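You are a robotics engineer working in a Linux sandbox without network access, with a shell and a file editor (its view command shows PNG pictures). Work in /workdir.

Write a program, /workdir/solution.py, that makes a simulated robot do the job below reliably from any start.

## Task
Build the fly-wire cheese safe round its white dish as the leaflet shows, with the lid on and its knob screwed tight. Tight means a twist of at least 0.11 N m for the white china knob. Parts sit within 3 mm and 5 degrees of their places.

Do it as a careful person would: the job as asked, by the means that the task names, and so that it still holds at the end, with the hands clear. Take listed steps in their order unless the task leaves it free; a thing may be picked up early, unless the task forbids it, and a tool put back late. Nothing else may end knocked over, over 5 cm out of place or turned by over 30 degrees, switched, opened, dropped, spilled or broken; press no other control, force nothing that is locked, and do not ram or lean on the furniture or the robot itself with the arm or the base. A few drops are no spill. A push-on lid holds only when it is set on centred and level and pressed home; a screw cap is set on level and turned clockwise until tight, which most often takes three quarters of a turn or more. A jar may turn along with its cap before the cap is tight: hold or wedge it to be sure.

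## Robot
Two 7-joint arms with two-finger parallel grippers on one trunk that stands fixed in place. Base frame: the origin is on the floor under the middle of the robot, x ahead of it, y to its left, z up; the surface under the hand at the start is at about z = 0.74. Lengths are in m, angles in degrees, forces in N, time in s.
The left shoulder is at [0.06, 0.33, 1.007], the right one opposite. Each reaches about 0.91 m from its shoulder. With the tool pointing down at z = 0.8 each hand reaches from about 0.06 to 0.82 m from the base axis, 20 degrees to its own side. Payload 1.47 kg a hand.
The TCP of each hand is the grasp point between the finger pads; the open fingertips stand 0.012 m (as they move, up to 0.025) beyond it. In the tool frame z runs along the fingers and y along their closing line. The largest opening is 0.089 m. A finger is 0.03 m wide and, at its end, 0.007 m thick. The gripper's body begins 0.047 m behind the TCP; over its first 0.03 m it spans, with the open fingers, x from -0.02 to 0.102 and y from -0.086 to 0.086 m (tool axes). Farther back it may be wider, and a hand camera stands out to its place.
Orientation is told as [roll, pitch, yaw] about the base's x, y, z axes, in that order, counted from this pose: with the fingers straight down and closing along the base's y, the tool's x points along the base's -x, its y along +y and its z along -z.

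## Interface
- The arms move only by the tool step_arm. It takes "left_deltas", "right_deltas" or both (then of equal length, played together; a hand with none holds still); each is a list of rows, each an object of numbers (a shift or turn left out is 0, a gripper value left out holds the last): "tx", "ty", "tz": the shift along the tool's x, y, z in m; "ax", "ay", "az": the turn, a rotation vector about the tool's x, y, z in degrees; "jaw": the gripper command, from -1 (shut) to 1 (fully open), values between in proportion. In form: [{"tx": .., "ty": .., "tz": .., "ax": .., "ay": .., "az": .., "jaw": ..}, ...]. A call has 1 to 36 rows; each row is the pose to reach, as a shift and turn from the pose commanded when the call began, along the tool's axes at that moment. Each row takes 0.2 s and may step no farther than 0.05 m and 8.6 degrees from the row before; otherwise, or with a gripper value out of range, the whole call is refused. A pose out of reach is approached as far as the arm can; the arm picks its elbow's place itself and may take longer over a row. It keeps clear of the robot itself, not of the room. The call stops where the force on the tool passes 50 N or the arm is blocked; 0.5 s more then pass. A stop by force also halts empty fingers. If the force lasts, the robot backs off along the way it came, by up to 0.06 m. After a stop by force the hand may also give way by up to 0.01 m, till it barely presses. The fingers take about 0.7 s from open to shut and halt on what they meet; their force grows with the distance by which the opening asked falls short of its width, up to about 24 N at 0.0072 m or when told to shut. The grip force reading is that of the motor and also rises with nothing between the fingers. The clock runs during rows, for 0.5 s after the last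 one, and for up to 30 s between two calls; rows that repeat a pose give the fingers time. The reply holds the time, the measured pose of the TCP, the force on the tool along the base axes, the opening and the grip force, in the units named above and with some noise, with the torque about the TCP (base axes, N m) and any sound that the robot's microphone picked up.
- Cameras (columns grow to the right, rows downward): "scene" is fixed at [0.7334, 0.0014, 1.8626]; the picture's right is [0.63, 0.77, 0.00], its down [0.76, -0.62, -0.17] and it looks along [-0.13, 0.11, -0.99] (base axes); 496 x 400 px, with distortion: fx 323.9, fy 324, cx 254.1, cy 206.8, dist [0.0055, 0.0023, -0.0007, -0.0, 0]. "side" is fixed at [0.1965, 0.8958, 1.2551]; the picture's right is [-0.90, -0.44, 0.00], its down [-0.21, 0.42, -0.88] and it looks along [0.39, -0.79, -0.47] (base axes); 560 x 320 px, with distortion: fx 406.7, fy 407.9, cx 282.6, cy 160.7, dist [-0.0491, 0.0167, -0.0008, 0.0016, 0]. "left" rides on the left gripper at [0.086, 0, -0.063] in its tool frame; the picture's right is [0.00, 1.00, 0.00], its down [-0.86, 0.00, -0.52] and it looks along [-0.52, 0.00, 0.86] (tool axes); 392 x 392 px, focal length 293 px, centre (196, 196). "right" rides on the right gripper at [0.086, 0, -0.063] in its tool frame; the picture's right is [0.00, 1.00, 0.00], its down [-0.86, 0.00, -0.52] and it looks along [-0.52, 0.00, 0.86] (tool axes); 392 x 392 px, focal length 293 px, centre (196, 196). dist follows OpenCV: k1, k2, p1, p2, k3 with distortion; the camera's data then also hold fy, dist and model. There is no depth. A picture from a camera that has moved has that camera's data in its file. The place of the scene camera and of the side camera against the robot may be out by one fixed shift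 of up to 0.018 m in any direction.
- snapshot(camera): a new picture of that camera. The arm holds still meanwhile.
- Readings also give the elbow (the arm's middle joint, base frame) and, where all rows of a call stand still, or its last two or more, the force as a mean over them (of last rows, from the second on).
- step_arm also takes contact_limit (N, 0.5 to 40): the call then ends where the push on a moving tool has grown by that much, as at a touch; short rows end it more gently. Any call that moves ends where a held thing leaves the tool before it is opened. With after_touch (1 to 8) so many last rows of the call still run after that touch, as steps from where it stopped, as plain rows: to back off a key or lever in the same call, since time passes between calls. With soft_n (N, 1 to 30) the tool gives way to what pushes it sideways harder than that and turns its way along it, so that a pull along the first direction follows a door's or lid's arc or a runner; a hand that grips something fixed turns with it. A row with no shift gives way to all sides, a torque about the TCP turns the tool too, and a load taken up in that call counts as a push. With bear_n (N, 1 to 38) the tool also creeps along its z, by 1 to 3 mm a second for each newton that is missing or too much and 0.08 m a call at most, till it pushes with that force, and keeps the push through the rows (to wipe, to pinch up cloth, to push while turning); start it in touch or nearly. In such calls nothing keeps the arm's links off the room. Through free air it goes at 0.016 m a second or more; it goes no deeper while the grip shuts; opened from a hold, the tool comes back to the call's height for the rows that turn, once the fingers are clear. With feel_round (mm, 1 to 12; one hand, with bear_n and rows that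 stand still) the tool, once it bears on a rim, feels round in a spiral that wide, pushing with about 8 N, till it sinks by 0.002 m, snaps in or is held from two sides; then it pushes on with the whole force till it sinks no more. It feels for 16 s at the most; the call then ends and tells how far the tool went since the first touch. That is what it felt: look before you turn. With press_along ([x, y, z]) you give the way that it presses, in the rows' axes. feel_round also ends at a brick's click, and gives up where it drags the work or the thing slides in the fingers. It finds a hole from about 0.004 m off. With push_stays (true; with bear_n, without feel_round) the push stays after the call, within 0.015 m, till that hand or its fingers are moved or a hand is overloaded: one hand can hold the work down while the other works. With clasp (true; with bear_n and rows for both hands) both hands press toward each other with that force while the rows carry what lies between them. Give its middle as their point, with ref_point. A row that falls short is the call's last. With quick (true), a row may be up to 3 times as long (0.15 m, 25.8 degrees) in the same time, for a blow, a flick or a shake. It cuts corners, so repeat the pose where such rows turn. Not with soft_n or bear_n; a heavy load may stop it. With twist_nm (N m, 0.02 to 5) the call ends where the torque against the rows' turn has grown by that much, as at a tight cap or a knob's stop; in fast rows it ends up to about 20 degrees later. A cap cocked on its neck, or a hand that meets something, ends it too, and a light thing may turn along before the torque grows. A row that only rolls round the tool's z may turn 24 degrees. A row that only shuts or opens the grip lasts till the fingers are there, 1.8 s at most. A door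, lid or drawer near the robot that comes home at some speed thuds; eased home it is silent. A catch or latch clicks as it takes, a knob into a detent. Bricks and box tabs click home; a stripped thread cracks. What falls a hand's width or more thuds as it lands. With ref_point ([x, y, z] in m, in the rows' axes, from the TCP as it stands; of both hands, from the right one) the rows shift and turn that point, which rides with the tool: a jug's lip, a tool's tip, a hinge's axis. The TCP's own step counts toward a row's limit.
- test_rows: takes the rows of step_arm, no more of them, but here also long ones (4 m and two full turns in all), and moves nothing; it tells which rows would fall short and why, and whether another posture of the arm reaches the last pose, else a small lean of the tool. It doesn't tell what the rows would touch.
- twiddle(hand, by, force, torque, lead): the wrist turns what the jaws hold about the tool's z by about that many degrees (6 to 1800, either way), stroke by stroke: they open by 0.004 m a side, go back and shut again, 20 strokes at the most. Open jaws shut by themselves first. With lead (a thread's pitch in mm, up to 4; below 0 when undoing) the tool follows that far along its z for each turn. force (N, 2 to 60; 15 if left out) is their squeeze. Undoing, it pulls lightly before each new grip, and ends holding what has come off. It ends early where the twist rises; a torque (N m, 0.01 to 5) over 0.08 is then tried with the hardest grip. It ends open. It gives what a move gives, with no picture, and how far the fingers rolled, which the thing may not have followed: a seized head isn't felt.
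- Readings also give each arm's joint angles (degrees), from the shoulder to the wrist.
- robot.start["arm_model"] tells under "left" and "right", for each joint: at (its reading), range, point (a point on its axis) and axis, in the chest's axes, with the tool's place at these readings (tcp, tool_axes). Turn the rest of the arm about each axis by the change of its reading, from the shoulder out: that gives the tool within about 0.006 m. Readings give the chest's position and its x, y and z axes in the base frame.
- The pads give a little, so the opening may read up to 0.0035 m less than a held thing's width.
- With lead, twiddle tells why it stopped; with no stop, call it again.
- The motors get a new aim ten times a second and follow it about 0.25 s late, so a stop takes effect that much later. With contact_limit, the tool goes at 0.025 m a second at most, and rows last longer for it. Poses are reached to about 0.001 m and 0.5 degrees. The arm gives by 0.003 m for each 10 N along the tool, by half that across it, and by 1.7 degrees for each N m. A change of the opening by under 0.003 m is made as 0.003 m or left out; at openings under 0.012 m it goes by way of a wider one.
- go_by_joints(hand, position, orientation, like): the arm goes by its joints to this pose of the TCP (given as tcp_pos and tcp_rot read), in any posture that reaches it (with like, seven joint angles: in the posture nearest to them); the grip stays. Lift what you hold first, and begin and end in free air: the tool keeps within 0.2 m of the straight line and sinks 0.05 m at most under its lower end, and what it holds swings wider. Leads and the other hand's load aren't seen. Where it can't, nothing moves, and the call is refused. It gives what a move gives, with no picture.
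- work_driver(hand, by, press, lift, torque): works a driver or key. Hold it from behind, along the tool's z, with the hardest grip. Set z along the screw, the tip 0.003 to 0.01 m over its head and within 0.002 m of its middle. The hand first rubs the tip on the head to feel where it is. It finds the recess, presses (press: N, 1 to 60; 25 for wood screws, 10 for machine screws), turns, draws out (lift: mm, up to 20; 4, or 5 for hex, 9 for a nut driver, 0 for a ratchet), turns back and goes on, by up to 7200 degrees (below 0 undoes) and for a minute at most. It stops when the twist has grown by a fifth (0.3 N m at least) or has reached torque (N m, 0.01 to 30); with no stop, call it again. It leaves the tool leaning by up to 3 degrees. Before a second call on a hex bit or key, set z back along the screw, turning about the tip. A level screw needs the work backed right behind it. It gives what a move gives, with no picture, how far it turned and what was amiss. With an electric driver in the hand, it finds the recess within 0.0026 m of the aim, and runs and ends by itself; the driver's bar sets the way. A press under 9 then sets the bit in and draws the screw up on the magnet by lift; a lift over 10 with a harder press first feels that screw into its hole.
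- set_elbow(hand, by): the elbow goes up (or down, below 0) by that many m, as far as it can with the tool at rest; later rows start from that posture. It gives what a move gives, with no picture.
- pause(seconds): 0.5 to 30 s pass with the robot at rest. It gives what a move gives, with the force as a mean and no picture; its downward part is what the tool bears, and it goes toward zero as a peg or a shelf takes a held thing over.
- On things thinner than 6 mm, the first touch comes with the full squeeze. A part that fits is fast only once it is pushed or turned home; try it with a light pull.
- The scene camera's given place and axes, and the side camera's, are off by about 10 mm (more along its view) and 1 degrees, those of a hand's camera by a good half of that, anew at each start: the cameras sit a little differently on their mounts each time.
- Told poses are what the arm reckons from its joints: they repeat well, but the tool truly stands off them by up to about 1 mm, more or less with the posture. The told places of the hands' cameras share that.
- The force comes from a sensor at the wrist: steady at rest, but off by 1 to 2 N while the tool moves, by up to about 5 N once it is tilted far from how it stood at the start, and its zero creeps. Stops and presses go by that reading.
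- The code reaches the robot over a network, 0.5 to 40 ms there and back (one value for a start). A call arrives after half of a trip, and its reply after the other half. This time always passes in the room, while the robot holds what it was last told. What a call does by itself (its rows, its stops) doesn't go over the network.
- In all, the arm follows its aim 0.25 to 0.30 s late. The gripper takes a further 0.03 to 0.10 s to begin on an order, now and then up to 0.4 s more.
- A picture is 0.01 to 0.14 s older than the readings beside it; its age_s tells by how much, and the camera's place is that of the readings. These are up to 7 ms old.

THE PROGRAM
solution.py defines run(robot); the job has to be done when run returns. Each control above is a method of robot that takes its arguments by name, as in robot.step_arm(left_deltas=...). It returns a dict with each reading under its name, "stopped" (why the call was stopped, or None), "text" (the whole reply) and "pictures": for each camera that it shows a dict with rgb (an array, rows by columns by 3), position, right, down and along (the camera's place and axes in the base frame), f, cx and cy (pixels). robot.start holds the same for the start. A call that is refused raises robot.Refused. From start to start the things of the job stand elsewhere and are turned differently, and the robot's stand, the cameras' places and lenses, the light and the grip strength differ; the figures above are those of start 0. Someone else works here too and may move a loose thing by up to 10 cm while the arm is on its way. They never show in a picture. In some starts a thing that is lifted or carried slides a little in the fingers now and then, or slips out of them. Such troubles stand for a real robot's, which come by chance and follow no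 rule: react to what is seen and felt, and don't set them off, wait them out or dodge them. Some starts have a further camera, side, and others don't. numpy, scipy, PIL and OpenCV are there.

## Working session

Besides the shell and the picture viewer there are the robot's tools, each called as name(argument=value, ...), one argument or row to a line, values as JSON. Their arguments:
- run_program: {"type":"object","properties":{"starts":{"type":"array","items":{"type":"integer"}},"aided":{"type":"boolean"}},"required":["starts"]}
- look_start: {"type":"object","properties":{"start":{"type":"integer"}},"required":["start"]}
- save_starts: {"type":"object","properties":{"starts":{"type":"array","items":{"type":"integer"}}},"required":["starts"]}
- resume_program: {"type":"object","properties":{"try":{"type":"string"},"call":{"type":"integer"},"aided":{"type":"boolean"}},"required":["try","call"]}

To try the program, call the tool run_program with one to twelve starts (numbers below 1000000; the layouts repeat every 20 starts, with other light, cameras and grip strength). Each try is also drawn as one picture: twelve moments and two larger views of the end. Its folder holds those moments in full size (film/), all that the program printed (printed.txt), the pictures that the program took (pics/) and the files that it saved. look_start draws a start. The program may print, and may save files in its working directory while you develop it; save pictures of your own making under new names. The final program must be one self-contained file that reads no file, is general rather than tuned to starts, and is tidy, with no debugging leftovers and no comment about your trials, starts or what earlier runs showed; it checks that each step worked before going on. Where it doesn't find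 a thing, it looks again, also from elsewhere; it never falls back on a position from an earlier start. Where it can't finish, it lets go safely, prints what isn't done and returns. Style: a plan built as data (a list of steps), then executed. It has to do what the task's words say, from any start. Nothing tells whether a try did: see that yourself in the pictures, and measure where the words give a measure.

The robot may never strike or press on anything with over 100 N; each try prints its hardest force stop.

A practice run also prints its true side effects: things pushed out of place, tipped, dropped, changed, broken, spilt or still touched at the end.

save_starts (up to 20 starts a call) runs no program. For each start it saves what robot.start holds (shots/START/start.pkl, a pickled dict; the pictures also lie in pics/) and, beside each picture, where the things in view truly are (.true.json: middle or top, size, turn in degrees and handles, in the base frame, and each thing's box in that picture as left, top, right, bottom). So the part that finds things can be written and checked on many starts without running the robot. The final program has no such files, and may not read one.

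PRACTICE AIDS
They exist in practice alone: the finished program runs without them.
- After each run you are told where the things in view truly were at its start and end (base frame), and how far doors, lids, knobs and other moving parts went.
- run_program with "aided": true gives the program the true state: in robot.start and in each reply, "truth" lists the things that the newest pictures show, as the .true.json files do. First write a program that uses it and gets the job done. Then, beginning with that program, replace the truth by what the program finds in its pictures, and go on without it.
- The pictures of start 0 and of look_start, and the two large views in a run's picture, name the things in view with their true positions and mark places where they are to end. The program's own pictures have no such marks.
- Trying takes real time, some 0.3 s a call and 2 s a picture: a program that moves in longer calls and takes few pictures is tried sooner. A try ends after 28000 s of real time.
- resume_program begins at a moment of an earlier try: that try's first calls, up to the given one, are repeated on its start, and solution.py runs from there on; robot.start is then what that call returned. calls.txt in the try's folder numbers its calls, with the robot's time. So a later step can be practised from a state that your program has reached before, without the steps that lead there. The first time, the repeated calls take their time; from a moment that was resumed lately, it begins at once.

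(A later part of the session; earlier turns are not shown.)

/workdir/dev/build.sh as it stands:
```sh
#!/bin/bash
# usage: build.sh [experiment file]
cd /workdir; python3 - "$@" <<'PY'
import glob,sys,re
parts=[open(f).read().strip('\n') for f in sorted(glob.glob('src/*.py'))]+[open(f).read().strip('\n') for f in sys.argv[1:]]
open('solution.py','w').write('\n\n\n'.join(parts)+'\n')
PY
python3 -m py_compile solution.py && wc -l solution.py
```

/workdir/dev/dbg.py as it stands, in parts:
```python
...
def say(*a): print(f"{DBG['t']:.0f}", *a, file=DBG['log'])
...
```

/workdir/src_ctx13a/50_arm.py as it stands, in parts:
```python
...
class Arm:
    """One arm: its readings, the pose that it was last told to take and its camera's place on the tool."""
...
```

run_program(
  starts=[142,143,144,145,146,147,148,152,3157,4208,5311,6419],
)

```text
start 142: the program ran to its end; ended at 620 s after 421 calls; force stops 0; side effects: none; picture: runs/063_start142/film.png
truly, at the start (base frame, m): oak safe base middle [0.533, -0.03, 0.751], turned -89.0 degrees; grooved corner post middle [0.392, 0.151, 0.811], turned -103.0 degrees; fly-wire panel middle [0.523, 0.198, 0.798], turned -83.0 degrees; grooved corner post middle [0.38, 0.099, 0.811], turned -13.0 degrees; fly-wire panel middle [0.569, 0.204, 0.798], turned -83.0 degrees; grooved corner post middle [0.367, 0.046, 0.811], turned -103.0 degrees; fly-wire panel middle [0.614, 0.209, 0.798], turned -83.0 degrees; grooved corner post middle [0.355, -0.006, 0.811], turned 167.0 degrees; fly-wire panel middle [0.66, 0.214, 0.798], turned -83.0 degrees; white cheese dish middle [0.46, 0.401, 0.754], turned 97.0 degrees; square top frame middle [0.467, -0.23, 0.747], turned -88.0 degrees; green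 safe lid middle [0.672, -0.344, 0.759], turned 173.0 degrees; white china knob middle [0.426, -0.435, 0.754], turned -61.0 degrees; panel rack middle [0.591, 0.206, 0.75], turned -83.0 degrees; post rack middle [0.374, 0.072, 0.751], turned -103.0 degrees; cheese safe leaflet middle [0.857, 0.012, 0.873], turned -90.0 degrees
truly, at the end (base frame, m): oak safe base middle [0.533, -0.03, 0.751], turned -89.0 degrees; grooved corner post middle [0.606, -0.101, 0.811], turned 91.0 degrees; fly-wire panel middle [0.606, -0.029, 0.814], turned -90.0 degrees; grooved corner post middle [0.605, 0.043, 0.811], turned -179.0 degrees; fly-wire panel middle [0.534, -0.102, 0.814], turned -180.0 degrees; grooved corner post middle [0.462, -0.103, 0.811], turned 1.0 degrees; fly-wire panel middle [0.533, 0.042, 0.814], turned -180.0 degrees; grooved corner post middle [0.461, 0.041, 0.811], turned -89.0 degrees; fly-wire panel middle [0.461, -0.03, 0.814], turned 90.0 degrees; white cheese dish middle [0.534, -0.03, 0.77], turned 159.0 degrees; square top frame middle [0.533, -0.03, 0.874], turned -90.0 degrees; green safe lid middle [0.533, -0.03, 0.892], turned 179.0 degrees; white china knob middle [0.533, -0.03, 0.916], turned -54.0 degrees; living room light switch middle [0.45, -0.587, 1.15], slid to -0.0 (shut 0.0, open 0.003)
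truly, parts that move: living room light switch slides from 0 (shut) to 3 (open) mm: -0 at the start, -0 to -0 on the way, -0 at the end
The cheese safe is built and its knob is tight.

start 143: the program ran to its end; ended at 734 s after 476 calls; force stops 1, the hardest at 50 N; side effects: none; picture: runs/063_start143/film.png
truly, at the start (base frame, m): oak safe base middle [0.499, -0.056, 0.751], turned -102.0 degrees; grooved corner post middle [0.448, 0.254, 0.811], turned -87.0 degrees; fly-wire panel middle [0.649, 0.222, 0.798], turned -114.0 degrees; grooved corner post middle [0.451, 0.2, 0.811], turned 3.0 degrees; fly-wire panel middle [0.691, 0.204, 0.798], turned -114.0 degrees; grooved corner post middle [0.454, 0.146, 0.811], turned -87.0 degrees; fly-wire panel middle [0.733, 0.185, 0.798], turned -114.0 degrees; grooved corner post middle [0.457, 0.092, 0.811], turned -177.0 degrees; fly-wire panel middle [0.775, 0.166, 0.798], turned -114.0 degrees; white cheese dish middle [0.502, 0.393, 0.754], turned -31.0 degrees; square top frame middle [0.52, -0.262, 0.747], turned -90.0 degrees; green safe lid middle [0.723, -0.242, 0.759], turned 163.0 degrees; white china knob middle [0.553, -0.441, 0.754], turned -10.0 degrees; post rack middle [0.452, 0.173, 0.751], turned -87.0 degrees; panel rack middle [0.712, 0.194, 0.75], turned -114.0 degrees
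truly, at the end (base frame, m): oak safe base middle [0.535, -0.053, 0.751], turned -87.0 degrees; grooved corner post middle [0.611, -0.121, 0.811], turned 93.0 degrees; fly-wire panel middle [0.607, -0.049, 0.814], turned -87.0 degrees; grooved corner post middle [0.603, 0.023, 0.811], turned -176.0 degrees; fly-wire panel middle [0.539, -0.125, 0.814], turned -177.0 degrees; grooved corner post middle [0.468, -0.129, 0.811], turned 3.0 degrees; fly-wire panel middle [0.531, 0.019, 0.814], turned -177.0 degrees; grooved corner post middle [0.459, 0.015, 0.811], turned -87.0 degrees; fly-wire panel middle [0.463, -0.056, 0.814], turned -87.0 degrees; white cheese dish middle [0.534, -0.054, 0.77], turned -117.0 degrees; square top frame middle [0.535, -0.053, 0.874], turned -87.0 degrees; green safe lid middle [0.535, -0.053, 0.892], turned -178.0 degrees; white china knob middle [0.535, -0.053, 0.916], turned -7.0 degrees; living room light switch middle [0.55, -0.587, 1.15], slid to -0.0 (shut 0.0, open 0.003)
truly, parts that move: living room light switch slides from 0 (shut) to 3 (open) mm: -0 at the start, -0 to -0 on the way, -0 at the end
set the base within reach: the base was not gripped
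The cheese safe is built and its knob is tight.

start 144: the program ran to its end; ended at 355 s after 245 calls; force stops 1, the hardest at 68 N; side effects: none; picture: runs/063_start144/film.png
truly, at the start (base frame, m): oak safe base middle [0.402, -0.175, 0.751], turned -123.0 degrees; grooved corner post middle [0.355, 0.19, 0.811], turned -123.0 degrees; fly-wire panel middle [0.436, 0.045, 0.798], turned -88.0 degrees; grooved corner post middle [0.326, 0.144, 0.811], turned -33.0 degrees; fly-wire panel middle [0.482, 0.046, 0.798], turned -88.0 degrees; grooved corner post middle [0.297, 0.099, 0.811], turned -123.0 degrees; fly-wire panel middle [0.528, 0.048, 0.798], turned -88.0 degrees; grooved corner post middle [0.268, 0.053, 0.811], turned 147.0 degrees; fly-wire panel middle [0.574, 0.049, 0.798], turned -88.0 degrees; white cheese dish middle [0.61, 0.248, 0.754], turned -180.0 degrees; square top frame middle [0.343, -0.432, 0.747], turned -120.0 degrees; green safe lid middle [0.625, -0.457, 0.759], turned -91.0 degrees; white china knob middle [0.568, -0.229, 0.754], turned 96.0 degrees; cheese safe leaflet middle [0.736, -0.122, 0.873], turned -96.0 degrees; post rack middle [0.312, 0.122, 0.751], turned -123.0 degrees; panel rack middle [0.505, 0.047, 0.75], turned -88.0 degrees
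truly, at the end (base frame, m): oak safe base middle [0.402, -0.175, 0.751], turned -123.0 degrees; grooved corner post middle [0.502, -0.154, 0.811], turned 147.0 degrees; fly-wire panel middle [0.436, 0.045, 0.798], turned -88.0 degrees; grooved corner post middle [0.423, -0.275, 0.811], turned 57.0 degrees; fly-wire panel middle [0.482, 0.046, 0.798], turned -88.0 degrees; grooved corner post middle [0.338, -0.01, 0.75], turned -44.0 degrees; fly-wire panel middle [0.528, 0.048, 0.798], turned -88.0 degrees; grooved corner post middle [0.268, 0.053, 0.811], turned 148.0 degrees; fly-wire panel middle [0.574, 0.049, 0.798], turned -88.0 degrees; white cheese dish middle [0.402, -0.176, 0.77], turned 147.0 degrees; square top frame middle [0.343, -0.432, 0.747], turned -120.0 degrees; green safe lid middle [0.625, -0.457, 0.759], turned -91.0 degrees; white china knob middle [0.568, -0.229, 0.754], turned 96.0 degrees; post rack middle [0.311, 0.122, 0.751], turned -123.0 degrees; living room light switch middle [0.35, -0.687, 1.15], slid to -0.0 (shut 0.0, open 0.003); panel rack middle [0.505, 0.047, 0.75], turned -88.0 degrees
truly, parts that move: living room light switch slides from 0 (shut) to 3 (open) mm: -0 at the start, -0 to -0 on the way, -0 at the end
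stand post 3 in the base: the post has slipped out of the fingers
stand post 3 in the base: the lying_post was not gripped
stand post 3 in the base: the left arm was stopped on its way
stand post 3 in the base: no clear way was found for the left arm
stand post 3 in the base: no clear way was found for the left arm
let go safely: no clear way was found for the left arm
let go safely: no clear way was found for the left arm
Not done: stand post 3 in the base; stand post 4 in the base; see that the panels are still within reach; slide panel 1 into the grooves; slide panel 2 into the grooves; slide panel 3 into the grooves; slide panel 4 into the grooves; set the top frame on the pegs; put the lid on; set the knob on its stud; screw the knob tight; take the hands clear

start 145: the program ran to its end; ended at 738 s after 470 calls; force stops 0; side effects: none; picture: runs/063_start145/film.png
truly, at the start (base frame, m): oak safe base middle [0.509, -0.039, 0.751], turned 85.0 degrees; grooved corner post middle [0.487, 0.285, 0.811], turned -69.0 degrees; fly-wire panel middle [0.661, 0.208, 0.798], turned -102.0 degrees; grooved corner post middle [0.506, 0.235, 0.811], turned 21.0 degrees; fly-wire panel middle [0.706, 0.198, 0.798], turned -102.0 degrees; grooved corner post middle [0.526, 0.184, 0.811], turned -69.0 degrees; fly-wire panel middle [0.751, 0.189, 0.798], turned -102.0 degrees; grooved corner post middle [0.545, 0.134, 0.811], turned -159.0 degrees; fly-wire panel middle [0.796, 0.179, 0.798], turned -102.0 degrees; white cheese dish middle [0.725, 0.373, 0.754], turned -88.0 degrees; square top frame middle [0.58, -0.345, 0.747], turned -108.0 degrees; green safe lid middle [0.727, -0.103, 0.759], turned 4.0 degrees; white china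 knob middle [0.778, -0.313, 0.754], turned -104.0 degrees; post rack middle [0.516, 0.21, 0.751], turned -69.0 degrees; panel rack middle [0.729, 0.193, 0.75], turned -102.0 degrees
truly, at the end (base frame, m): oak safe base middle [0.509, -0.038, 0.751], turned 85.0 degrees; grooved corner post middle [0.575, -0.116, 0.811], turned 85.0 degrees; fly-wire panel middle [0.581, -0.044, 0.814], turned -95.0 degrees; grooved corner post middle [0.587, 0.028, 0.811], turned 175.0 degrees; fly-wire panel middle [0.503, -0.11, 0.814], turned -5.0 degrees; grooved corner post middle [0.431, -0.104, 0.811], turned -5.0 degrees; fly-wire panel middle [0.515, 0.034, 0.814], turned -5.0 degrees; grooved corner post middle [0.444, 0.039, 0.811], turned -95.0 degrees; fly-wire panel middle [0.438, -0.032, 0.814], turned 85.0 degrees; white cheese dish middle [0.51, -0.039, 0.77], turned 177.0 degrees; square top frame middle [0.509, -0.038, 0.874], turned -95.0 degrees; green safe lid middle [0.509, -0.038, 0.892], turned 84.0 degrees; white china knob middle [0.509, -0.038, 0.916], turned -16.0 degrees; living room light switch middle [0.55, -0.587, 1.15], slid to -0.0 (shut 0.0, open 0.003)
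truly, parts that move: living room light switch slides from 0 (shut) to 3 (open) mm: -0 at the start, -0 to -0 on the way, -0 at the end
put the lid on: the lid is not where it was
The cheese safe is built and its knob is tight.

start 146: the program ran to its end; ended at 625 s after 411 calls; force stops 0; side effects: none; picture: runs/063_start146/film.png
truly, at the start (base frame, m): oak safe base middle [0.572, -0.038, 0.751], turned -89.0 degrees; grooved corner post middle [0.46, 0.259, 0.811], turned -90.0 degrees; fly-wire panel middle [0.592, 0.152, 0.798], turned -59.0 degrees; grooved corner post middle [0.46, 0.205, 0.811], turned 0.0 degrees; fly-wire panel middle [0.632, 0.176, 0.798], turned -59.0 degrees; grooved corner post middle [0.46, 0.151, 0.811], turned -90.0 degrees; fly-wire panel middle [0.671, 0.2, 0.798], turned -59.0 degrees; grooved corner post middle [0.46, 0.097, 0.811], turned 180.0 degrees; fly-wire panel middle [0.71, 0.225, 0.798], turned -59.0 degrees; white cheese dish middle [0.478, 0.383, 0.754], turned -115.0 degrees; square top frame middle [0.502, -0.478, 0.747], turned -174.0 degrees; green safe lid middle [0.487, -0.268, 0.759], turned -62.0 degrees; white china knob middle [0.694, -0.434, 0.754], turned 119.0 degrees; post rack middle [0.46, 0.178, 0.751], turned -90.0 degrees; panel rack middle [0.651, 0.188, 0.75], turned -59.0 degrees
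truly, at the end (base frame, m): oak safe base middle [0.572, -0.037, 0.751], turned -89.0 degrees; grooved corner post middle [0.645, -0.109, 0.811], turned 91.0 degrees; fly-wire panel middle [0.644, -0.036, 0.814], turned -90.0 degrees; grooved corner post middle [0.643, 0.035, 0.811], turned -179.0 degrees; fly-wire panel middle [0.572, -0.109, 0.814], turned -180.0 degrees; grooved corner post middle [0.501, -0.11, 0.811], turned 1.0 degrees; fly-wire panel middle [0.571, 0.035, 0.814], turned 0.0 degrees; grooved corner post middle [0.499, 0.034, 0.811], turned -89.0 degrees; fly-wire panel middle [0.5, -0.038, 0.814], turned -89.0 degrees; white cheese dish middle [0.572, -0.038, 0.77], turned 156.0 degrees; square top frame middle [0.572, -0.037, 0.874], turned -180.0 degrees; green safe lid middle [0.572, -0.037, 0.892], turned -90.0 degrees; white china knob middle [0.572, -0.037, 0.916], turned 121.0 degrees; living room light switch middle [0.5, -0.587, 1.15], slid to -0.0 (shut 0.0, open 0.003)
truly, parts that move: living room light switch slides from 0 (shut) to 3 (open) mm: -0 at the start, -0 to -0 on the way, -0 at the end
The cheese safe is built and its knob is tight.

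start 147: the program ran to its end; ended at 667 s after 437 calls; force stops 0; side effects: none; picture: runs/063_start147/film.png
truly, at the start (base frame, m): oak safe base middle [0.682, -0.052, 0.751], turned -92.0 degrees; grooved corner post middle [0.503, 0.18, 0.811], turned -96.0 degrees; fly-wire panel middle [0.583, 0.174, 0.798], turned -96.0 degrees; grooved corner post middle [0.497, 0.126, 0.811], turned -6.0 degrees; fly-wire panel middle [0.629, 0.169, 0.798], turned -96.0 degrees; grooved corner post middle [0.492, 0.072, 0.811], turned -96.0 degrees; fly-wire panel middle [0.675, 0.164, 0.798], turned -96.0 degrees; grooved corner post middle [0.486, 0.019, 0.811], turned 174.0 degrees; fly-wire panel middle [0.721, 0.159, 0.798], turned -96.0 degrees; white cheese dish middle [0.768, 0.368, 0.754], turned -4.0 degrees; square top frame middle [0.533, -0.421, 0.747], turned 72.0 degrees; green safe lid middle [0.778, -0.285, 0.759], turned -115.0 degrees; white china knob middle [0.693, -0.466, 0.754], turned -178.0 degrees; post rack middle [0.494, 0.099, 0.751], turned -96.0 degrees; panel rack middle [0.652, 0.167, 0.75], turned -96.0 degrees
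truly, at the end (base frame, m): oak safe base middle [0.624, -0.053, 0.751], turned -92.0 degrees; grooved corner post middle [0.693, -0.127, 0.811], turned 88.0 degrees; fly-wire panel middle [0.696, -0.055, 0.814], turned -92.0 degrees; grooved corner post middle [0.699, 0.017, 0.811], turned 178.0 degrees; fly-wire panel middle [0.621, -0.125, 0.814], turned 178.0 degrees; grooved corner post middle [0.549, -0.122, 0.811], turned -2.0 degrees; fly-wire panel middle [0.627, 0.019, 0.814], turned -2.0 degrees; grooved corner post middle [0.555, 0.022, 0.811], turned -92.0 degrees; fly-wire panel middle [0.552, -0.049, 0.814], turned -92.0 degrees; white cheese dish middle [0.625, -0.052, 0.77], turned -35.0 degrees; square top frame middle [0.624, -0.053, 0.874], turned -3.0 degrees; green safe lid middle [0.624, -0.053, 0.892], turned -93.0 degrees; white china knob middle [0.624, -0.053, 0.916], turned 178.0 degrees; living room light switch middle [0.55, -0.587, 1.15], slid to -0.0 (shut 0.0, open 0.003)
truly, parts that move: living room light switch slides from 0 (shut) to 3 (open) mm: -0 at the start, -0 to -0 on the way, -0 at the end
The cheese safe is built and its knob is tight.

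start 148: the program ran to its end; ended at 717 s after 466 calls; force stops 0; side effects: none; picture: runs/063_start148/film.png
truly, at the start (base frame, m): oak safe base middle [0.496, -0.124, 0.751], turned 12.0 degrees; grooved corner post middle [0.517, 0.172, 0.811], turned -118.0 degrees; fly-wire panel middle [0.644, 0.097, 0.798], turned -57.0 degrees; grooved corner post middle [0.491, 0.125, 0.811], turned -28.0 degrees; fly-wire panel middle [0.683, 0.122, 0.798], turned -57.0 degrees; grooved corner post middle [0.466, 0.077, 0.811], turned -118.0 degrees; fly-wire panel middle [0.722, 0.147, 0.798], turned -57.0 degrees; grooved corner post middle [0.441, 0.029, 0.811], turned 152.0 degrees; fly-wire panel middle [0.76, 0.171, 0.798], turned -57.0 degrees; white cheese dish middle [0.595, 0.329, 0.754], turned 173.0 degrees; square top frame middle [0.568, -0.421, 0.747], turned -95.0 degrees; green safe lid middle [0.712, -0.222, 0.759], turned -14.0 degrees; white china knob middle [0.851, -0.31, 0.754], turned -85.0 degrees; post rack middle [0.479, 0.101, 0.751], turned -118.0 degrees; panel rack middle [0.702, 0.134, 0.75], turned -57.0 degrees
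truly, at the end (base frame, m): oak safe base middle [0.516, -0.121, 0.751], turned -3.0 degrees; grooved corner post middle [0.44, -0.189, 0.811], turned -3.0 degrees; fly-wire panel middle [0.588, -0.126, 0.814], turned -94.0 degrees; grooved corner post middle [0.584, -0.197, 0.811], turned 87.0 degrees; fly-wire panel middle [0.512, -0.193, 0.814], turned -4.0 degrees; grooved corner post middle [0.592, -0.054, 0.811], turned 177.0 degrees; fly-wire panel middle [0.52, -0.05, 0.814], turned 176.0 degrees; grooved corner post middle [0.448, -0.046, 0.811], turned -93.0 degrees; fly-wire panel middle [0.444, -0.117, 0.814], turned 87.0 degrees; white cheese dish middle [0.515, -0.122, 0.77], turned 108.0 degrees; square top frame middle [0.516, -0.121, 0.874], turned -94.0 degrees; green safe lid middle [0.516, -0.121, 0.892], turned -4.0 degrees; white china knob middle [0.516, -0.121, 0.916], turned 1.0 degrees; living room light switch middle [0.55, -0.637, 1.15], slid to -0.0 (shut 0.0, open 0.003)
truly, parts that move: living room light switch slides from 0 (shut) to 3 (open) mm: -0 at the start, -0 to -0 on the way, -0 at the end
The cheese safe is built and its knob is tight.

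start 152: the program ran to its end; ended at 895 s after 588 calls; force stops 0; side effects: none; picture: runs/063_start152/film.png
truly, at the start (base frame, m): oak safe base middle [0.685, -0.132, 0.751], turned 85.0 degrees; grooved corner post middle [0.44, 0.211, 0.811], turned -70.0 degrees; fly-wire panel middle [0.627, 0.115, 0.798], turned -71.0 degrees; grooved corner post middle [0.458, 0.161, 0.811], turned 20.0 degrees; fly-wire panel middle [0.671, 0.129, 0.798], turned -71.0 degrees; grooved corner post middle [0.477, 0.11, 0.811], turned -70.0 degrees; fly-wire panel middle [0.714, 0.144, 0.798], turned -71.0 degrees; grooved corner post middle [0.495, 0.059, 0.811], turned -160.0 degrees; fly-wire panel middle [0.758, 0.159, 0.798], turned -71.0 degrees; white cheese dish middle [0.675, 0.324, 0.754], turned 175.0 degrees; square top frame middle [0.476, -0.182, 0.747], turned 177.0 degrees; green safe lid middle [0.743, -0.439, 0.759], turned 165.0 degrees; white china knob middle [0.608, -0.406, 0.754], turned 61.0 degrees; post rack middle [0.467, 0.135, 0.751], turned -70.0 degrees; panel rack middle [0.692, 0.137, 0.75], turned -71.0 degrees; living room light switch middle [0.55, -0.637, 1.15], slid to -0.0 (shut 0.0, open 0.003)
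truly, at the end (base frame, m): oak safe base middle [0.525, -0.114, 0.751], turned 85.0 degrees; grooved corner post middle [0.59, -0.192, 0.811], turned 85.0 degrees; fly-wire panel middle [0.597, -0.12, 0.814], turned -95.0 degrees; grooved corner post middle [0.603, -0.049, 0.811], turned 175.0 degrees; fly-wire panel middle [0.518, -0.186, 0.814], turned -5.0 degrees; grooved corner post middle [0.447, -0.18, 0.811], turned -5.0 degrees; fly-wire panel middle [0.531, -0.042, 0.814], turned 175.0 degrees; grooved corner post middle [0.459, -0.036, 0.811], turned -95.0 degrees; fly-wire panel middle [0.453, -0.107, 0.814], turned -95.0 degrees; white cheese dish middle [0.525, -0.114, 0.77], turned 169.0 degrees; square top frame middle [0.525, -0.114, 0.874], turned 174.0 degrees; green safe lid middle [0.525, -0.114, 0.892], turned 174.0 degrees; white china knob middle [0.525, -0.114, 0.916], turned 60.0 degrees; living room light switch middle [0.55, -0.637, 1.15], slid to -0.0 (shut 0.0, open 0.003)
truly, parts that move: living room light switch slides from 0 (shut) to 3 (open) mm: -0 at the start, -0 to -0 on the way, -0 at the end
put the dish into the recess: the dish is not where it was
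put the dish into the recess: the dish does not go into its seat
The cheese safe is built and its knob is tight.

start 3157: the program ran to its end; ended at 721 s after 463 calls; force stops 0; side effects: none; picture: runs/063_start3157/film.png
truly, at the start (base frame, m): oak safe base middle [0.736, -0.085, 0.751], turned 95.0 degrees; grooved corner post middle [0.454, 0.235, 0.811], turned -64.0 degrees; fly-wire panel middle [0.599, 0.135, 0.798], turned -91.0 degrees; grooved corner post middle [0.477, 0.187, 0.811], turned 26.0 degrees; fly-wire panel middle [0.645, 0.135, 0.798], turned -91.0 degrees; grooved corner post middle [0.5, 0.138, 0.811], turned -64.0 degrees; fly-wire panel middle [0.691, 0.134, 0.798], turned -91.0 degrees; grooved corner post middle [0.524, 0.089, 0.811], turned -154.0 degrees; fly-wire panel middle [0.737, 0.133, 0.798], turned -91.0 degrees; white cheese dish middle [0.707, 0.308, 0.754], turned -102.0 degrees; square top frame middle [0.548, -0.3, 0.747], turned -176.0 degrees; green safe lid middle [0.804, -0.393, 0.759], turned -99.0 degrees; white china knob middle [0.589, -0.491, 0.754], turned 78.0 degrees; post rack middle [0.489, 0.162, 0.751], turned -64.0 degrees; panel rack middle [0.668, 0.134, 0.75], turned -91.0 degrees
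truly, at the end (base frame, m): oak safe base middle [0.558, -0.085, 0.751], turned 95.0 degrees; grooved corner post middle [0.636, -0.15, 0.811], turned 96.0 degrees; fly-wire panel middle [0.564, -0.157, 0.814], turned 5.0 degrees; grooved corner post middle [0.493, -0.163, 0.811], turned 5.0 degrees; fly-wire panel middle [0.63, -0.079, 0.814], turned -85.0 degrees; grooved corner post middle [0.624, -0.007, 0.811], turned -175.0 degrees; fly-wire panel middle [0.486, -0.091, 0.814], turned 95.0 degrees; grooved corner post middle [0.48, -0.02, 0.811], turned -85.0 degrees; fly-wire panel middle [0.552, -0.013, 0.814], turned 5.0 degrees; white cheese dish middle [0.559, -0.084, 0.77], turned -127.0 degrees; square top frame middle [0.558, -0.085, 0.874], turned -85.0 degrees; green safe lid middle [0.558, -0.085, 0.892], turned 94.0 degrees; white china knob middle [0.558, -0.085, 0.916], turned -8.0 degrees; living room light switch middle [0.55, -0.637, 1.15], slid to -0.0 (shut 0.0, open 0.003)
truly, parts that move: living room light switch slides from 0 (shut) to 3 (open) mm: -0 at the start, -0 to -0 on the way, -0 at the end
The cheese safe is built and its knob is tight.

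start 4208: the program ran to its end; ended at 875 s after 578 calls; force stops 0; side effects: none; picture: runs/063_start4208/film.png
truly, at the start (base frame, m): oak safe base middle [0.496, -0.124, 0.751], turned 12.0 degrees; grooved corner post middle [0.517, 0.172, 0.811], turned -118.0 degrees; fly-wire panel middle [0.644, 0.097, 0.798], turned -57.0 degrees; grooved corner post middle [0.491, 0.125, 0.811], turned -28.0 degrees; fly-wire panel middle [0.683, 0.122, 0.798], turned -57.0 degrees; grooved corner post middle [0.466, 0.077, 0.811], turned -118.0 degrees; fly-wire panel middle [0.722, 0.147, 0.798], turned -57.0 degrees; grooved corner post middle [0.441, 0.029, 0.811], turned 152.0 degrees; fly-wire panel middle [0.76, 0.171, 0.798], turned -57.0 degrees; white cheese dish middle [0.595, 0.329, 0.754], turned 173.0 degrees; square top frame middle [0.568, -0.421, 0.747], turned -95.0 degrees; green safe lid middle [0.712, -0.222, 0.759], turned -14.0 degrees; white china knob middle [0.851, -0.31, 0.754], turned -85.0 degrees; post rack middle [0.479, 0.101, 0.751], turned -118.0 degrees; panel rack middle [0.702, 0.134, 0.75], turned -57.0 degrees
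truly, at the end (base frame, m): oak safe base middle [0.516, -0.122, 0.751], turned -3.0 degrees; grooved corner post middle [0.44, -0.19, 0.811], turned -3.0 degrees; fly-wire panel middle [0.588, -0.126, 0.814], turned -93.0 degrees; grooved corner post middle [0.584, -0.197, 0.811], turned 87.0 degrees; fly-wire panel middle [0.511, -0.193, 0.814], turned -3.0 degrees; grooved corner post middle [0.591, -0.053, 0.811], turned 177.0 degrees; fly-wire panel middle [0.519, -0.049, 0.814], turned 177.0 degrees; grooved corner post middle [0.448, -0.046, 0.811], turned -93.0 degrees; fly-wire panel middle [0.444, -0.117, 0.814], turned 86.0 degrees; white cheese dish middle [0.516, -0.121, 0.77], turned 129.0 degrees; square top frame middle [0.516, -0.122, 0.874], turned 86.0 degrees; green safe lid middle [0.516, -0.122, 0.892], turned -94.0 degrees; white china knob middle [0.516, -0.122, 0.916], turned -176.0 degrees
put the dish into the recess: the dish does not go into its seat
The cheese safe is built and its knob is tight.

start 5311: the program ran to its end; ended at 762 s after 490 calls; force stops 0; side effects: none; picture: runs/063_start5311/film.png
truly, at the start (base frame, m): oak safe base middle [0.63, -0.006, 0.751], turned -90.0 degrees; grooved corner post middle [0.533, 0.346, 0.811], turned -87.0 degrees; fly-wire panel middle [0.682, 0.222, 0.798], turned -107.0 degrees; grooved corner post middle [0.535, 0.292, 0.811], turned 3.0 degrees; fly-wire panel middle [0.726, 0.209, 0.798], turned -107.0 degrees; grooved corner post middle [0.538, 0.238, 0.811], turned -87.0 degrees; fly-wire panel middle [0.771, 0.195, 0.798], turned -107.0 degrees; grooved corner post middle [0.541, 0.184, 0.811], turned -177.0 degrees; fly-wire panel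 middle [0.815, 0.182, 0.798], turned -107.0 degrees; white cheese dish middle [0.756, 0.438, 0.754], turned 40.0 degrees; square top frame middle [0.539, -0.223, 0.747], turned -88.0 degrees; green safe lid middle [0.772, -0.236, 0.759], turned 15.0 degrees; white china knob middle [0.5, -0.078, 0.754], turned 117.0 degrees; post rack middle [0.537, 0.265, 0.751], turned -87.0 degrees
truly, at the end (base frame, m): oak safe base middle [0.63, -0.006, 0.751], turned -90.0 degrees; grooved corner post middle [0.702, -0.078, 0.811], turned 90.0 degrees; fly-wire panel middle [0.702, -0.006, 0.814], turned 90.0 degrees; grooved corner post middle [0.702, 0.066, 0.811], turned -179.0 degrees; fly-wire panel middle [0.63, -0.078, 0.814], turned 180.0 degrees; grooved corner post middle [0.558, -0.078, 0.811], turned 0.0 degrees; fly-wire panel middle [0.63, 0.066, 0.814], turned 0.0 degrees; grooved corner post middle [0.558, 0.066, 0.811], turned -90.0 degrees; fly-wire panel middle [0.558, -0.006, 0.814], turned 90.0 degrees; white cheese dish middle [0.631, -0.006, 0.77], turned 10.0 degrees; square top frame middle [0.63, -0.006, 0.874], turned -90.0 degrees; green safe lid middle [0.63, -0.006, 0.892], turned -91.0 degrees; white china knob middle [0.63, -0.006, 0.916], turned -94.0 degrees; living room light switch middle [0.6, -0.537, 1.15], slid to -0.0 (shut 0.0, open 0.003)
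truly, parts that move: living room light switch slides from 0 (shut) to 3 (open) mm: -0 at the start, -0 to -0 on the way, -0 at the end
slide panel 4 into the grooves: no grip was found for the panel
The cheese safe is built and its knob is tight.

start 6419: the program ran to its end; ended at 687 s after 429 calls; force stops 0; side effects: none; picture: runs/063_start6419/film.png
truly, at the start (base frame, m): oak safe base middle [0.471, 0.056, 0.751], turned 89.0 degrees; grooved corner post middle [0.398, 0.362, 0.811], turned -78.0 degrees; fly-wire panel middle [0.621, 0.284, 0.798], turned -99.0 degrees; grooved corner post middle [0.409, 0.31, 0.811], turned 12.0 degrees; fly-wire panel middle [0.666, 0.276, 0.798], turned -99.0 degrees; grooved corner post middle [0.421, 0.257, 0.811], turned -78.0 degrees; fly-wire panel middle [0.712, 0.269, 0.798], turned -99.0 degrees; grooved corner post middle [0.432, 0.204, 0.811], turned -168.0 degrees; fly-wire panel middle [0.757, 0.262, 0.798], turned -99.0 degrees; white cheese dish middle [0.706, 0.475, 0.754], turned 20.0 degrees; square top frame middle [0.567, -0.199, 0.747], turned 89.0 degrees; green safe lid middle [0.686, 0.061, 0.759], turned 155.0 degrees; white china knob middle [0.748, -0.102, 0.754], turned -155.0 degrees; post rack middle [0.415, 0.283, 0.751], turned -78.0 degrees; panel rack middle [0.689, 0.273, 0.75], turned -99.0 degrees
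truly, at the end (base frame, m): oak safe base middle [0.471, 0.056, 0.751], turned 89.0 degrees; grooved corner post middle [0.541, -0.018, 0.811], turned 89.0 degrees; fly-wire panel middle [0.543, 0.053, 0.814], turned -92.0 degrees; grooved corner post middle [0.545, 0.126, 0.811], turned 179.0 degrees; fly-wire panel middle [0.469, -0.016, 0.814], turned -2.0 degrees; grooved corner post middle [0.397, -0.015, 0.811], turned -1.0 degrees; fly-wire panel middle [0.473, 0.128, 0.814], turned 178.0 degrees; grooved corner post middle [0.401, 0.129, 0.811], turned -91.0 degrees; fly-wire panel middle [0.399, 0.057, 0.814], turned 88.0 degrees; white cheese dish middle [0.471, 0.055, 0.77], turned -161.0 degrees; square top frame middle [0.471, 0.056, 0.874], turned -2.0 degrees; green safe lid middle [0.471, 0.056, 0.892], turned 87.0 degrees; white china knob middle [0.471, 0.056, 0.916], turned 149.0 degrees; living room light switch middle [0.5, -0.487, 1.15], slid to -0.0 (shut 0.0, open 0.003)
truly, parts that move: living room light switch slides from 0 (shut) to 3 (open) mm: -0 at the start, -0 to -0 on the way, -0 at the end
The cheese safe is built and its knob is tight.
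```

```bash
cd /workdir; awk '{printf "%s %s %s | ", $1,$2,substr($4,1,4)} NR%10==0 {print ""}' runs/063_start144/calls.txt | tail -9; ls runs/063_start144/film; ls runs/063_start144/pics | grep png | tail -24 | paste - - - - - - - -
```

```text
151 238.6 go_b | 152 239.6 paus | 153 239.6 snap | 154 240.5 step | 155 243.1 step | 156 244.2 step | 157 246.0 step | 158 247.0 paus | 159 247.0 snap | 160 249.8 go_b | 
161 250.7 go_b | 162 251.7 paus | 163 251.7 snap | 164 253.0 step | 165 255.4 step | 166 256.6 step | 167 258.4 step | 168 259.5 step | 169 260.6 go_b | 170 262.2 step | 
171 263.7 step | 172 265.3 step | 173 266.9 step | 174 268.4 step | 175 270.0 step | 176 271.2 step | 177 272.4 step | 178 273.5 step | 179 274.3 step | 180 275.1 step | 
181 275.8 step | 182 276.6 step | 183 277.4 step | 184 278.6 step | 185 279.3 step | 186 280.5 step | 187 281.2 step | 188 282.0 step | 189 282.8 step | 190 283.6 step | 
191 284.6 paus | 192 284.6 snap | 193 285.5 step | 194 287.2 step | 195 289.0 step | 196 291.1 step | 197 294.1 go_b | 198 295.1 paus | 199 295.1 snap | 200 297.6 go_b | 
201 298.6 paus | 202 298.6 snap | 203 303.0 go_b | 204 304.0 paus | 205 304.0 snap | 206 305.0 step | 207 307.9 go_b | 208 310.1 go_b | 209 311.1 paus | 210 311.2 snap | 
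211 313.7 go_b | 212 314.7 paus | 213 314.7 snap | 214 319.9 go_b | 215 320.9 paus | 216 320.9 snap | 217 325.9 step | 218 328.7 go_b | 219 330.3 go_b | 220 331.9 step | 
221 333.5 step | 222 335.1 step | 223 336.6 step | 224 338.2 step | 225 339.8 step | 226 341.3 step | 227 342.1 step | 228 342.9 step | 229 343.6 step | 230 344.4 step | 
231 345.9 step | 232 346.7 step | 233 347.5 step | 234 348.7 step | 235 349.4 step | 236 350.3 step | 237 351.7 step | 238 353.0 step | 239 354.8 step | 00_0s.png
01_18s.png
02_55s.png
03_74s.png
04_92s.png
05_110s.png
06_138s.png
07_164s.png
08_199s.png
09_246s.png
10_305s.png
11_355s.png
107_right.png	114_right.png	120_right.png	124_right.png	132_right.png	138_left.png	143_left.png	149_left.png
156_left.png	159_left.png	163_left.png	168_right.png	172_right.png	175_right.png	181_left.png	188_left.png
192_left.png	226_left.png	234_left.png	237_left.png	240_left.png	246_right.png	249_right.png	252_right.png
```

View /workdir/runs/063_start144/film.png

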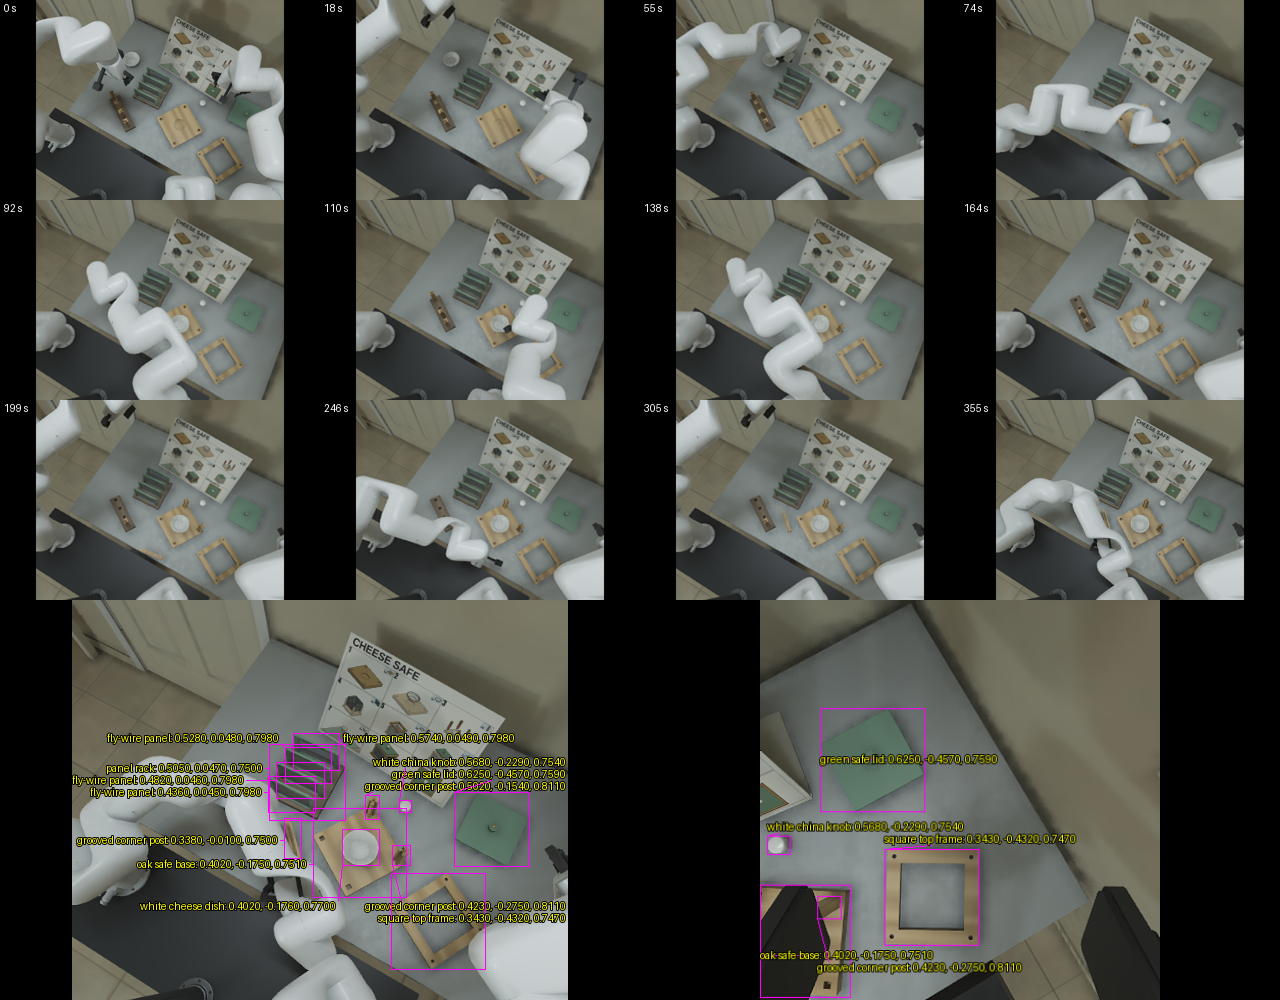

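```bash
cd /workdir; sed -n '168,172p;217,221p;236,245p' runs/063_start144/calls.txt; cat > solution.py <<'E'
def run(robot):
    print(robot.start['text'])
E
```

```text
168 259.5 s step_arm
169 260.6 s go_by_joints
170 262.2 s step_arm
171 263.7 s step_arm
172 265.3 s step_arm
217 325.9 s step_arm
218 328.7 s go_by_joints
219 330.3 s go_by_joints
220 331.9 s step_arm
221 333.5 s step_arm
236 350.3 s step_arm
237 351.7 s step_arm
238 353.0 s step_arm
239 354.8 s step_arm
```

resume_program(
  try="063_start144",
  call=239,
)

```text
start 144: the program ran to its end; ended at 353 s after 0 calls; force stops 1, the hardest at 63 N; side effects: none; picture: runs/064_start144/film.png
truly, at the start (base frame, m): oak safe base middle [0.402, -0.175, 0.751], turned -123.0 degrees; grooved corner post middle [0.355, 0.19, 0.811], turned -123.0 degrees; fly-wire panel middle [0.436, 0.045, 0.798], turned -88.0 degrees; grooved corner post middle [0.326, 0.144, 0.811], turned -33.0 degrees; fly-wire panel middle [0.482, 0.046, 0.798], turned -88.0 degrees; grooved corner post middle [0.297, 0.099, 0.811], turned -123.0 degrees; fly-wire panel middle [0.528, 0.048, 0.798], turned -88.0 degrees; grooved corner post middle [0.268, 0.053, 0.811], turned 147.0 degrees; fly-wire panel middle [0.574, 0.049, 0.798], turned -88.0 degrees; white cheese dish middle [0.61, 0.248, 0.754], turned -180.0 degrees; square top frame middle [0.343, -0.432, 0.747], turned -120.0 degrees; green safe lid middle [0.625, -0.457, 0.759], turned -91.0 degrees; white china knob middle [0.568, -0.229, 0.754], turned 96.0 degrees; cheese safe leaflet middle [0.736, -0.122, 0.873], turned -96.0 degrees; post rack middle [0.312, 0.122, 0.751], turned -123.0 degrees; panel rack middle [0.505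, 0.047, 0.75], turned -88.0 degrees
truly, at the end (base frame, m): oak safe base middle [0.402, -0.175, 0.751], turned -123.0 degrees; grooved corner post middle [0.502, -0.154, 0.811], turned 147.0 degrees; fly-wire panel middle [0.436, 0.045, 0.798], turned -88.0 degrees; grooved corner post middle [0.423, -0.275, 0.811], turned 57.0 degrees; fly-wire panel middle [0.482, 0.046, 0.798], turned -88.0 degrees; grooved corner post middle [0.339, -0.009, 0.75], turned -45.0 degrees; fly-wire panel middle [0.528, 0.048, 0.798], turned -88.0 degrees; grooved corner post middle [0.268, 0.053, 0.811], turned 148.0 degrees; fly-wire panel middle [0.574, 0.049, 0.798], turned -88.0 degrees; white cheese dish middle [0.402, -0.176, 0.77], turned 147.0 degrees; square top frame middle [0.343, -0.432, 0.747], turned -120.0 degrees; green safe lid middle [0.625, -0.457, 0.759], turned -91.0 degrees; white china knob middle [0.568, -0.229, 0.754], turned 96.0 degrees; post rack middle [0.311, 0.122, 0.751], turned -123.0 degrees; living room light switch middle [0.35, -0.687, 1.15], slid to -0.0 (shut 0.0, open 0.003); panel rack middle [0.505, 0.047, 0.75], turned -88.0 degrees
truly, parts that move: living room light switch slides from 0 (shut) to 3 (open) mm: -0 at the start, -0 to -0 on the way, -0 at the end
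time: 353.1
left_tcp_pos: [0.2596, -0.0475, 0.7696]
left_tcp_rot: [-16.9, 52.3, -150.4]
left_contact_force: [-0.2, 0.6, 0.1]
left_mean force: [-0.12, 0.63, 0.08]
left_wrist_torque: [-0.04, -0.04, -0.15]
left_opening: 0.0888
left_finger_force: 0.0
left_joint angles: [31.0, 68.7, 67.9, 101.4, -76.5, 119.5, 161.9]
left_elbow: [0.2751, 0.1441, 1.0949]
right_tcp_pos: [0.3916, -0.5217, 1.2269]
right_tcp_rot: [-0.1, 37.0, 149.9]
right_contact_force: [-0.2, 0.9, 0.7]
right_mean force: [-0.25, 0.74, 0.67]
right_wrist_torque: [-0.07, 0.02, -0.06]
right_opening: 0.0888
right_finger_force: 0.1
right_joint angles: [-29.2, -41.9, -0.5, 125.0, -0.5, 60.0, 0.5]
right_elbow: [-0.077, -0.2541, 1.2598]
left joints allow a turn about the tool's z of: [160.0, -10.0]
chest position: [-0.0, 0.0, 1.007]
chest axes: [[1.0, 0.0, 0.0], [0.0, 1.0, 0.0], [0.0, 0.0, 1.0]]
stops so far: 1, the hardest at 63 N
```

View /workdir/runs/063_start144/film/11_355s.png

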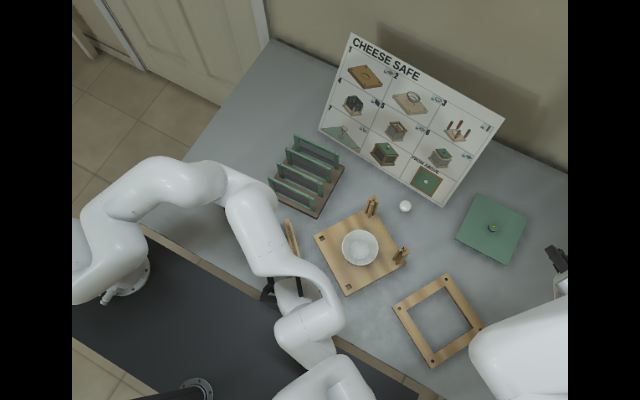

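```bash
cd /workdir; cat >> dev/dbg.py <<'E'
_swing = Arm.swing
class Spy:
    def __init__(self, robot): self.r = robot
    def __getattr__(self, k): return getattr(self.r, k)
    def go_by_joints(self, **k):
        try: return self.r.go_by_joints(**k)
        except self.r.Refused as e: say('   REFUSED', str(e)[:300], np.round(k['position'], 3).tolist(), np.round(k['like']).tolist()); raise
def swing(self, joints):
    if not isinstance(self.robot, Spy): self.robot = Spy(self.robot)
    q = self.joints; _swing(self, joints)
    say('   swing', self.side[0], q.round().astype(int).tolist(), '->', np.round(joints).astype(int).tolist(), *(['MISSED', self.joints.round()] if np.abs(self.joints - joints).max() > 5 else []))
Arm.swing = swing
E
dev/build.sh dev/dbg.py
```

```text
1924 solution.py
```

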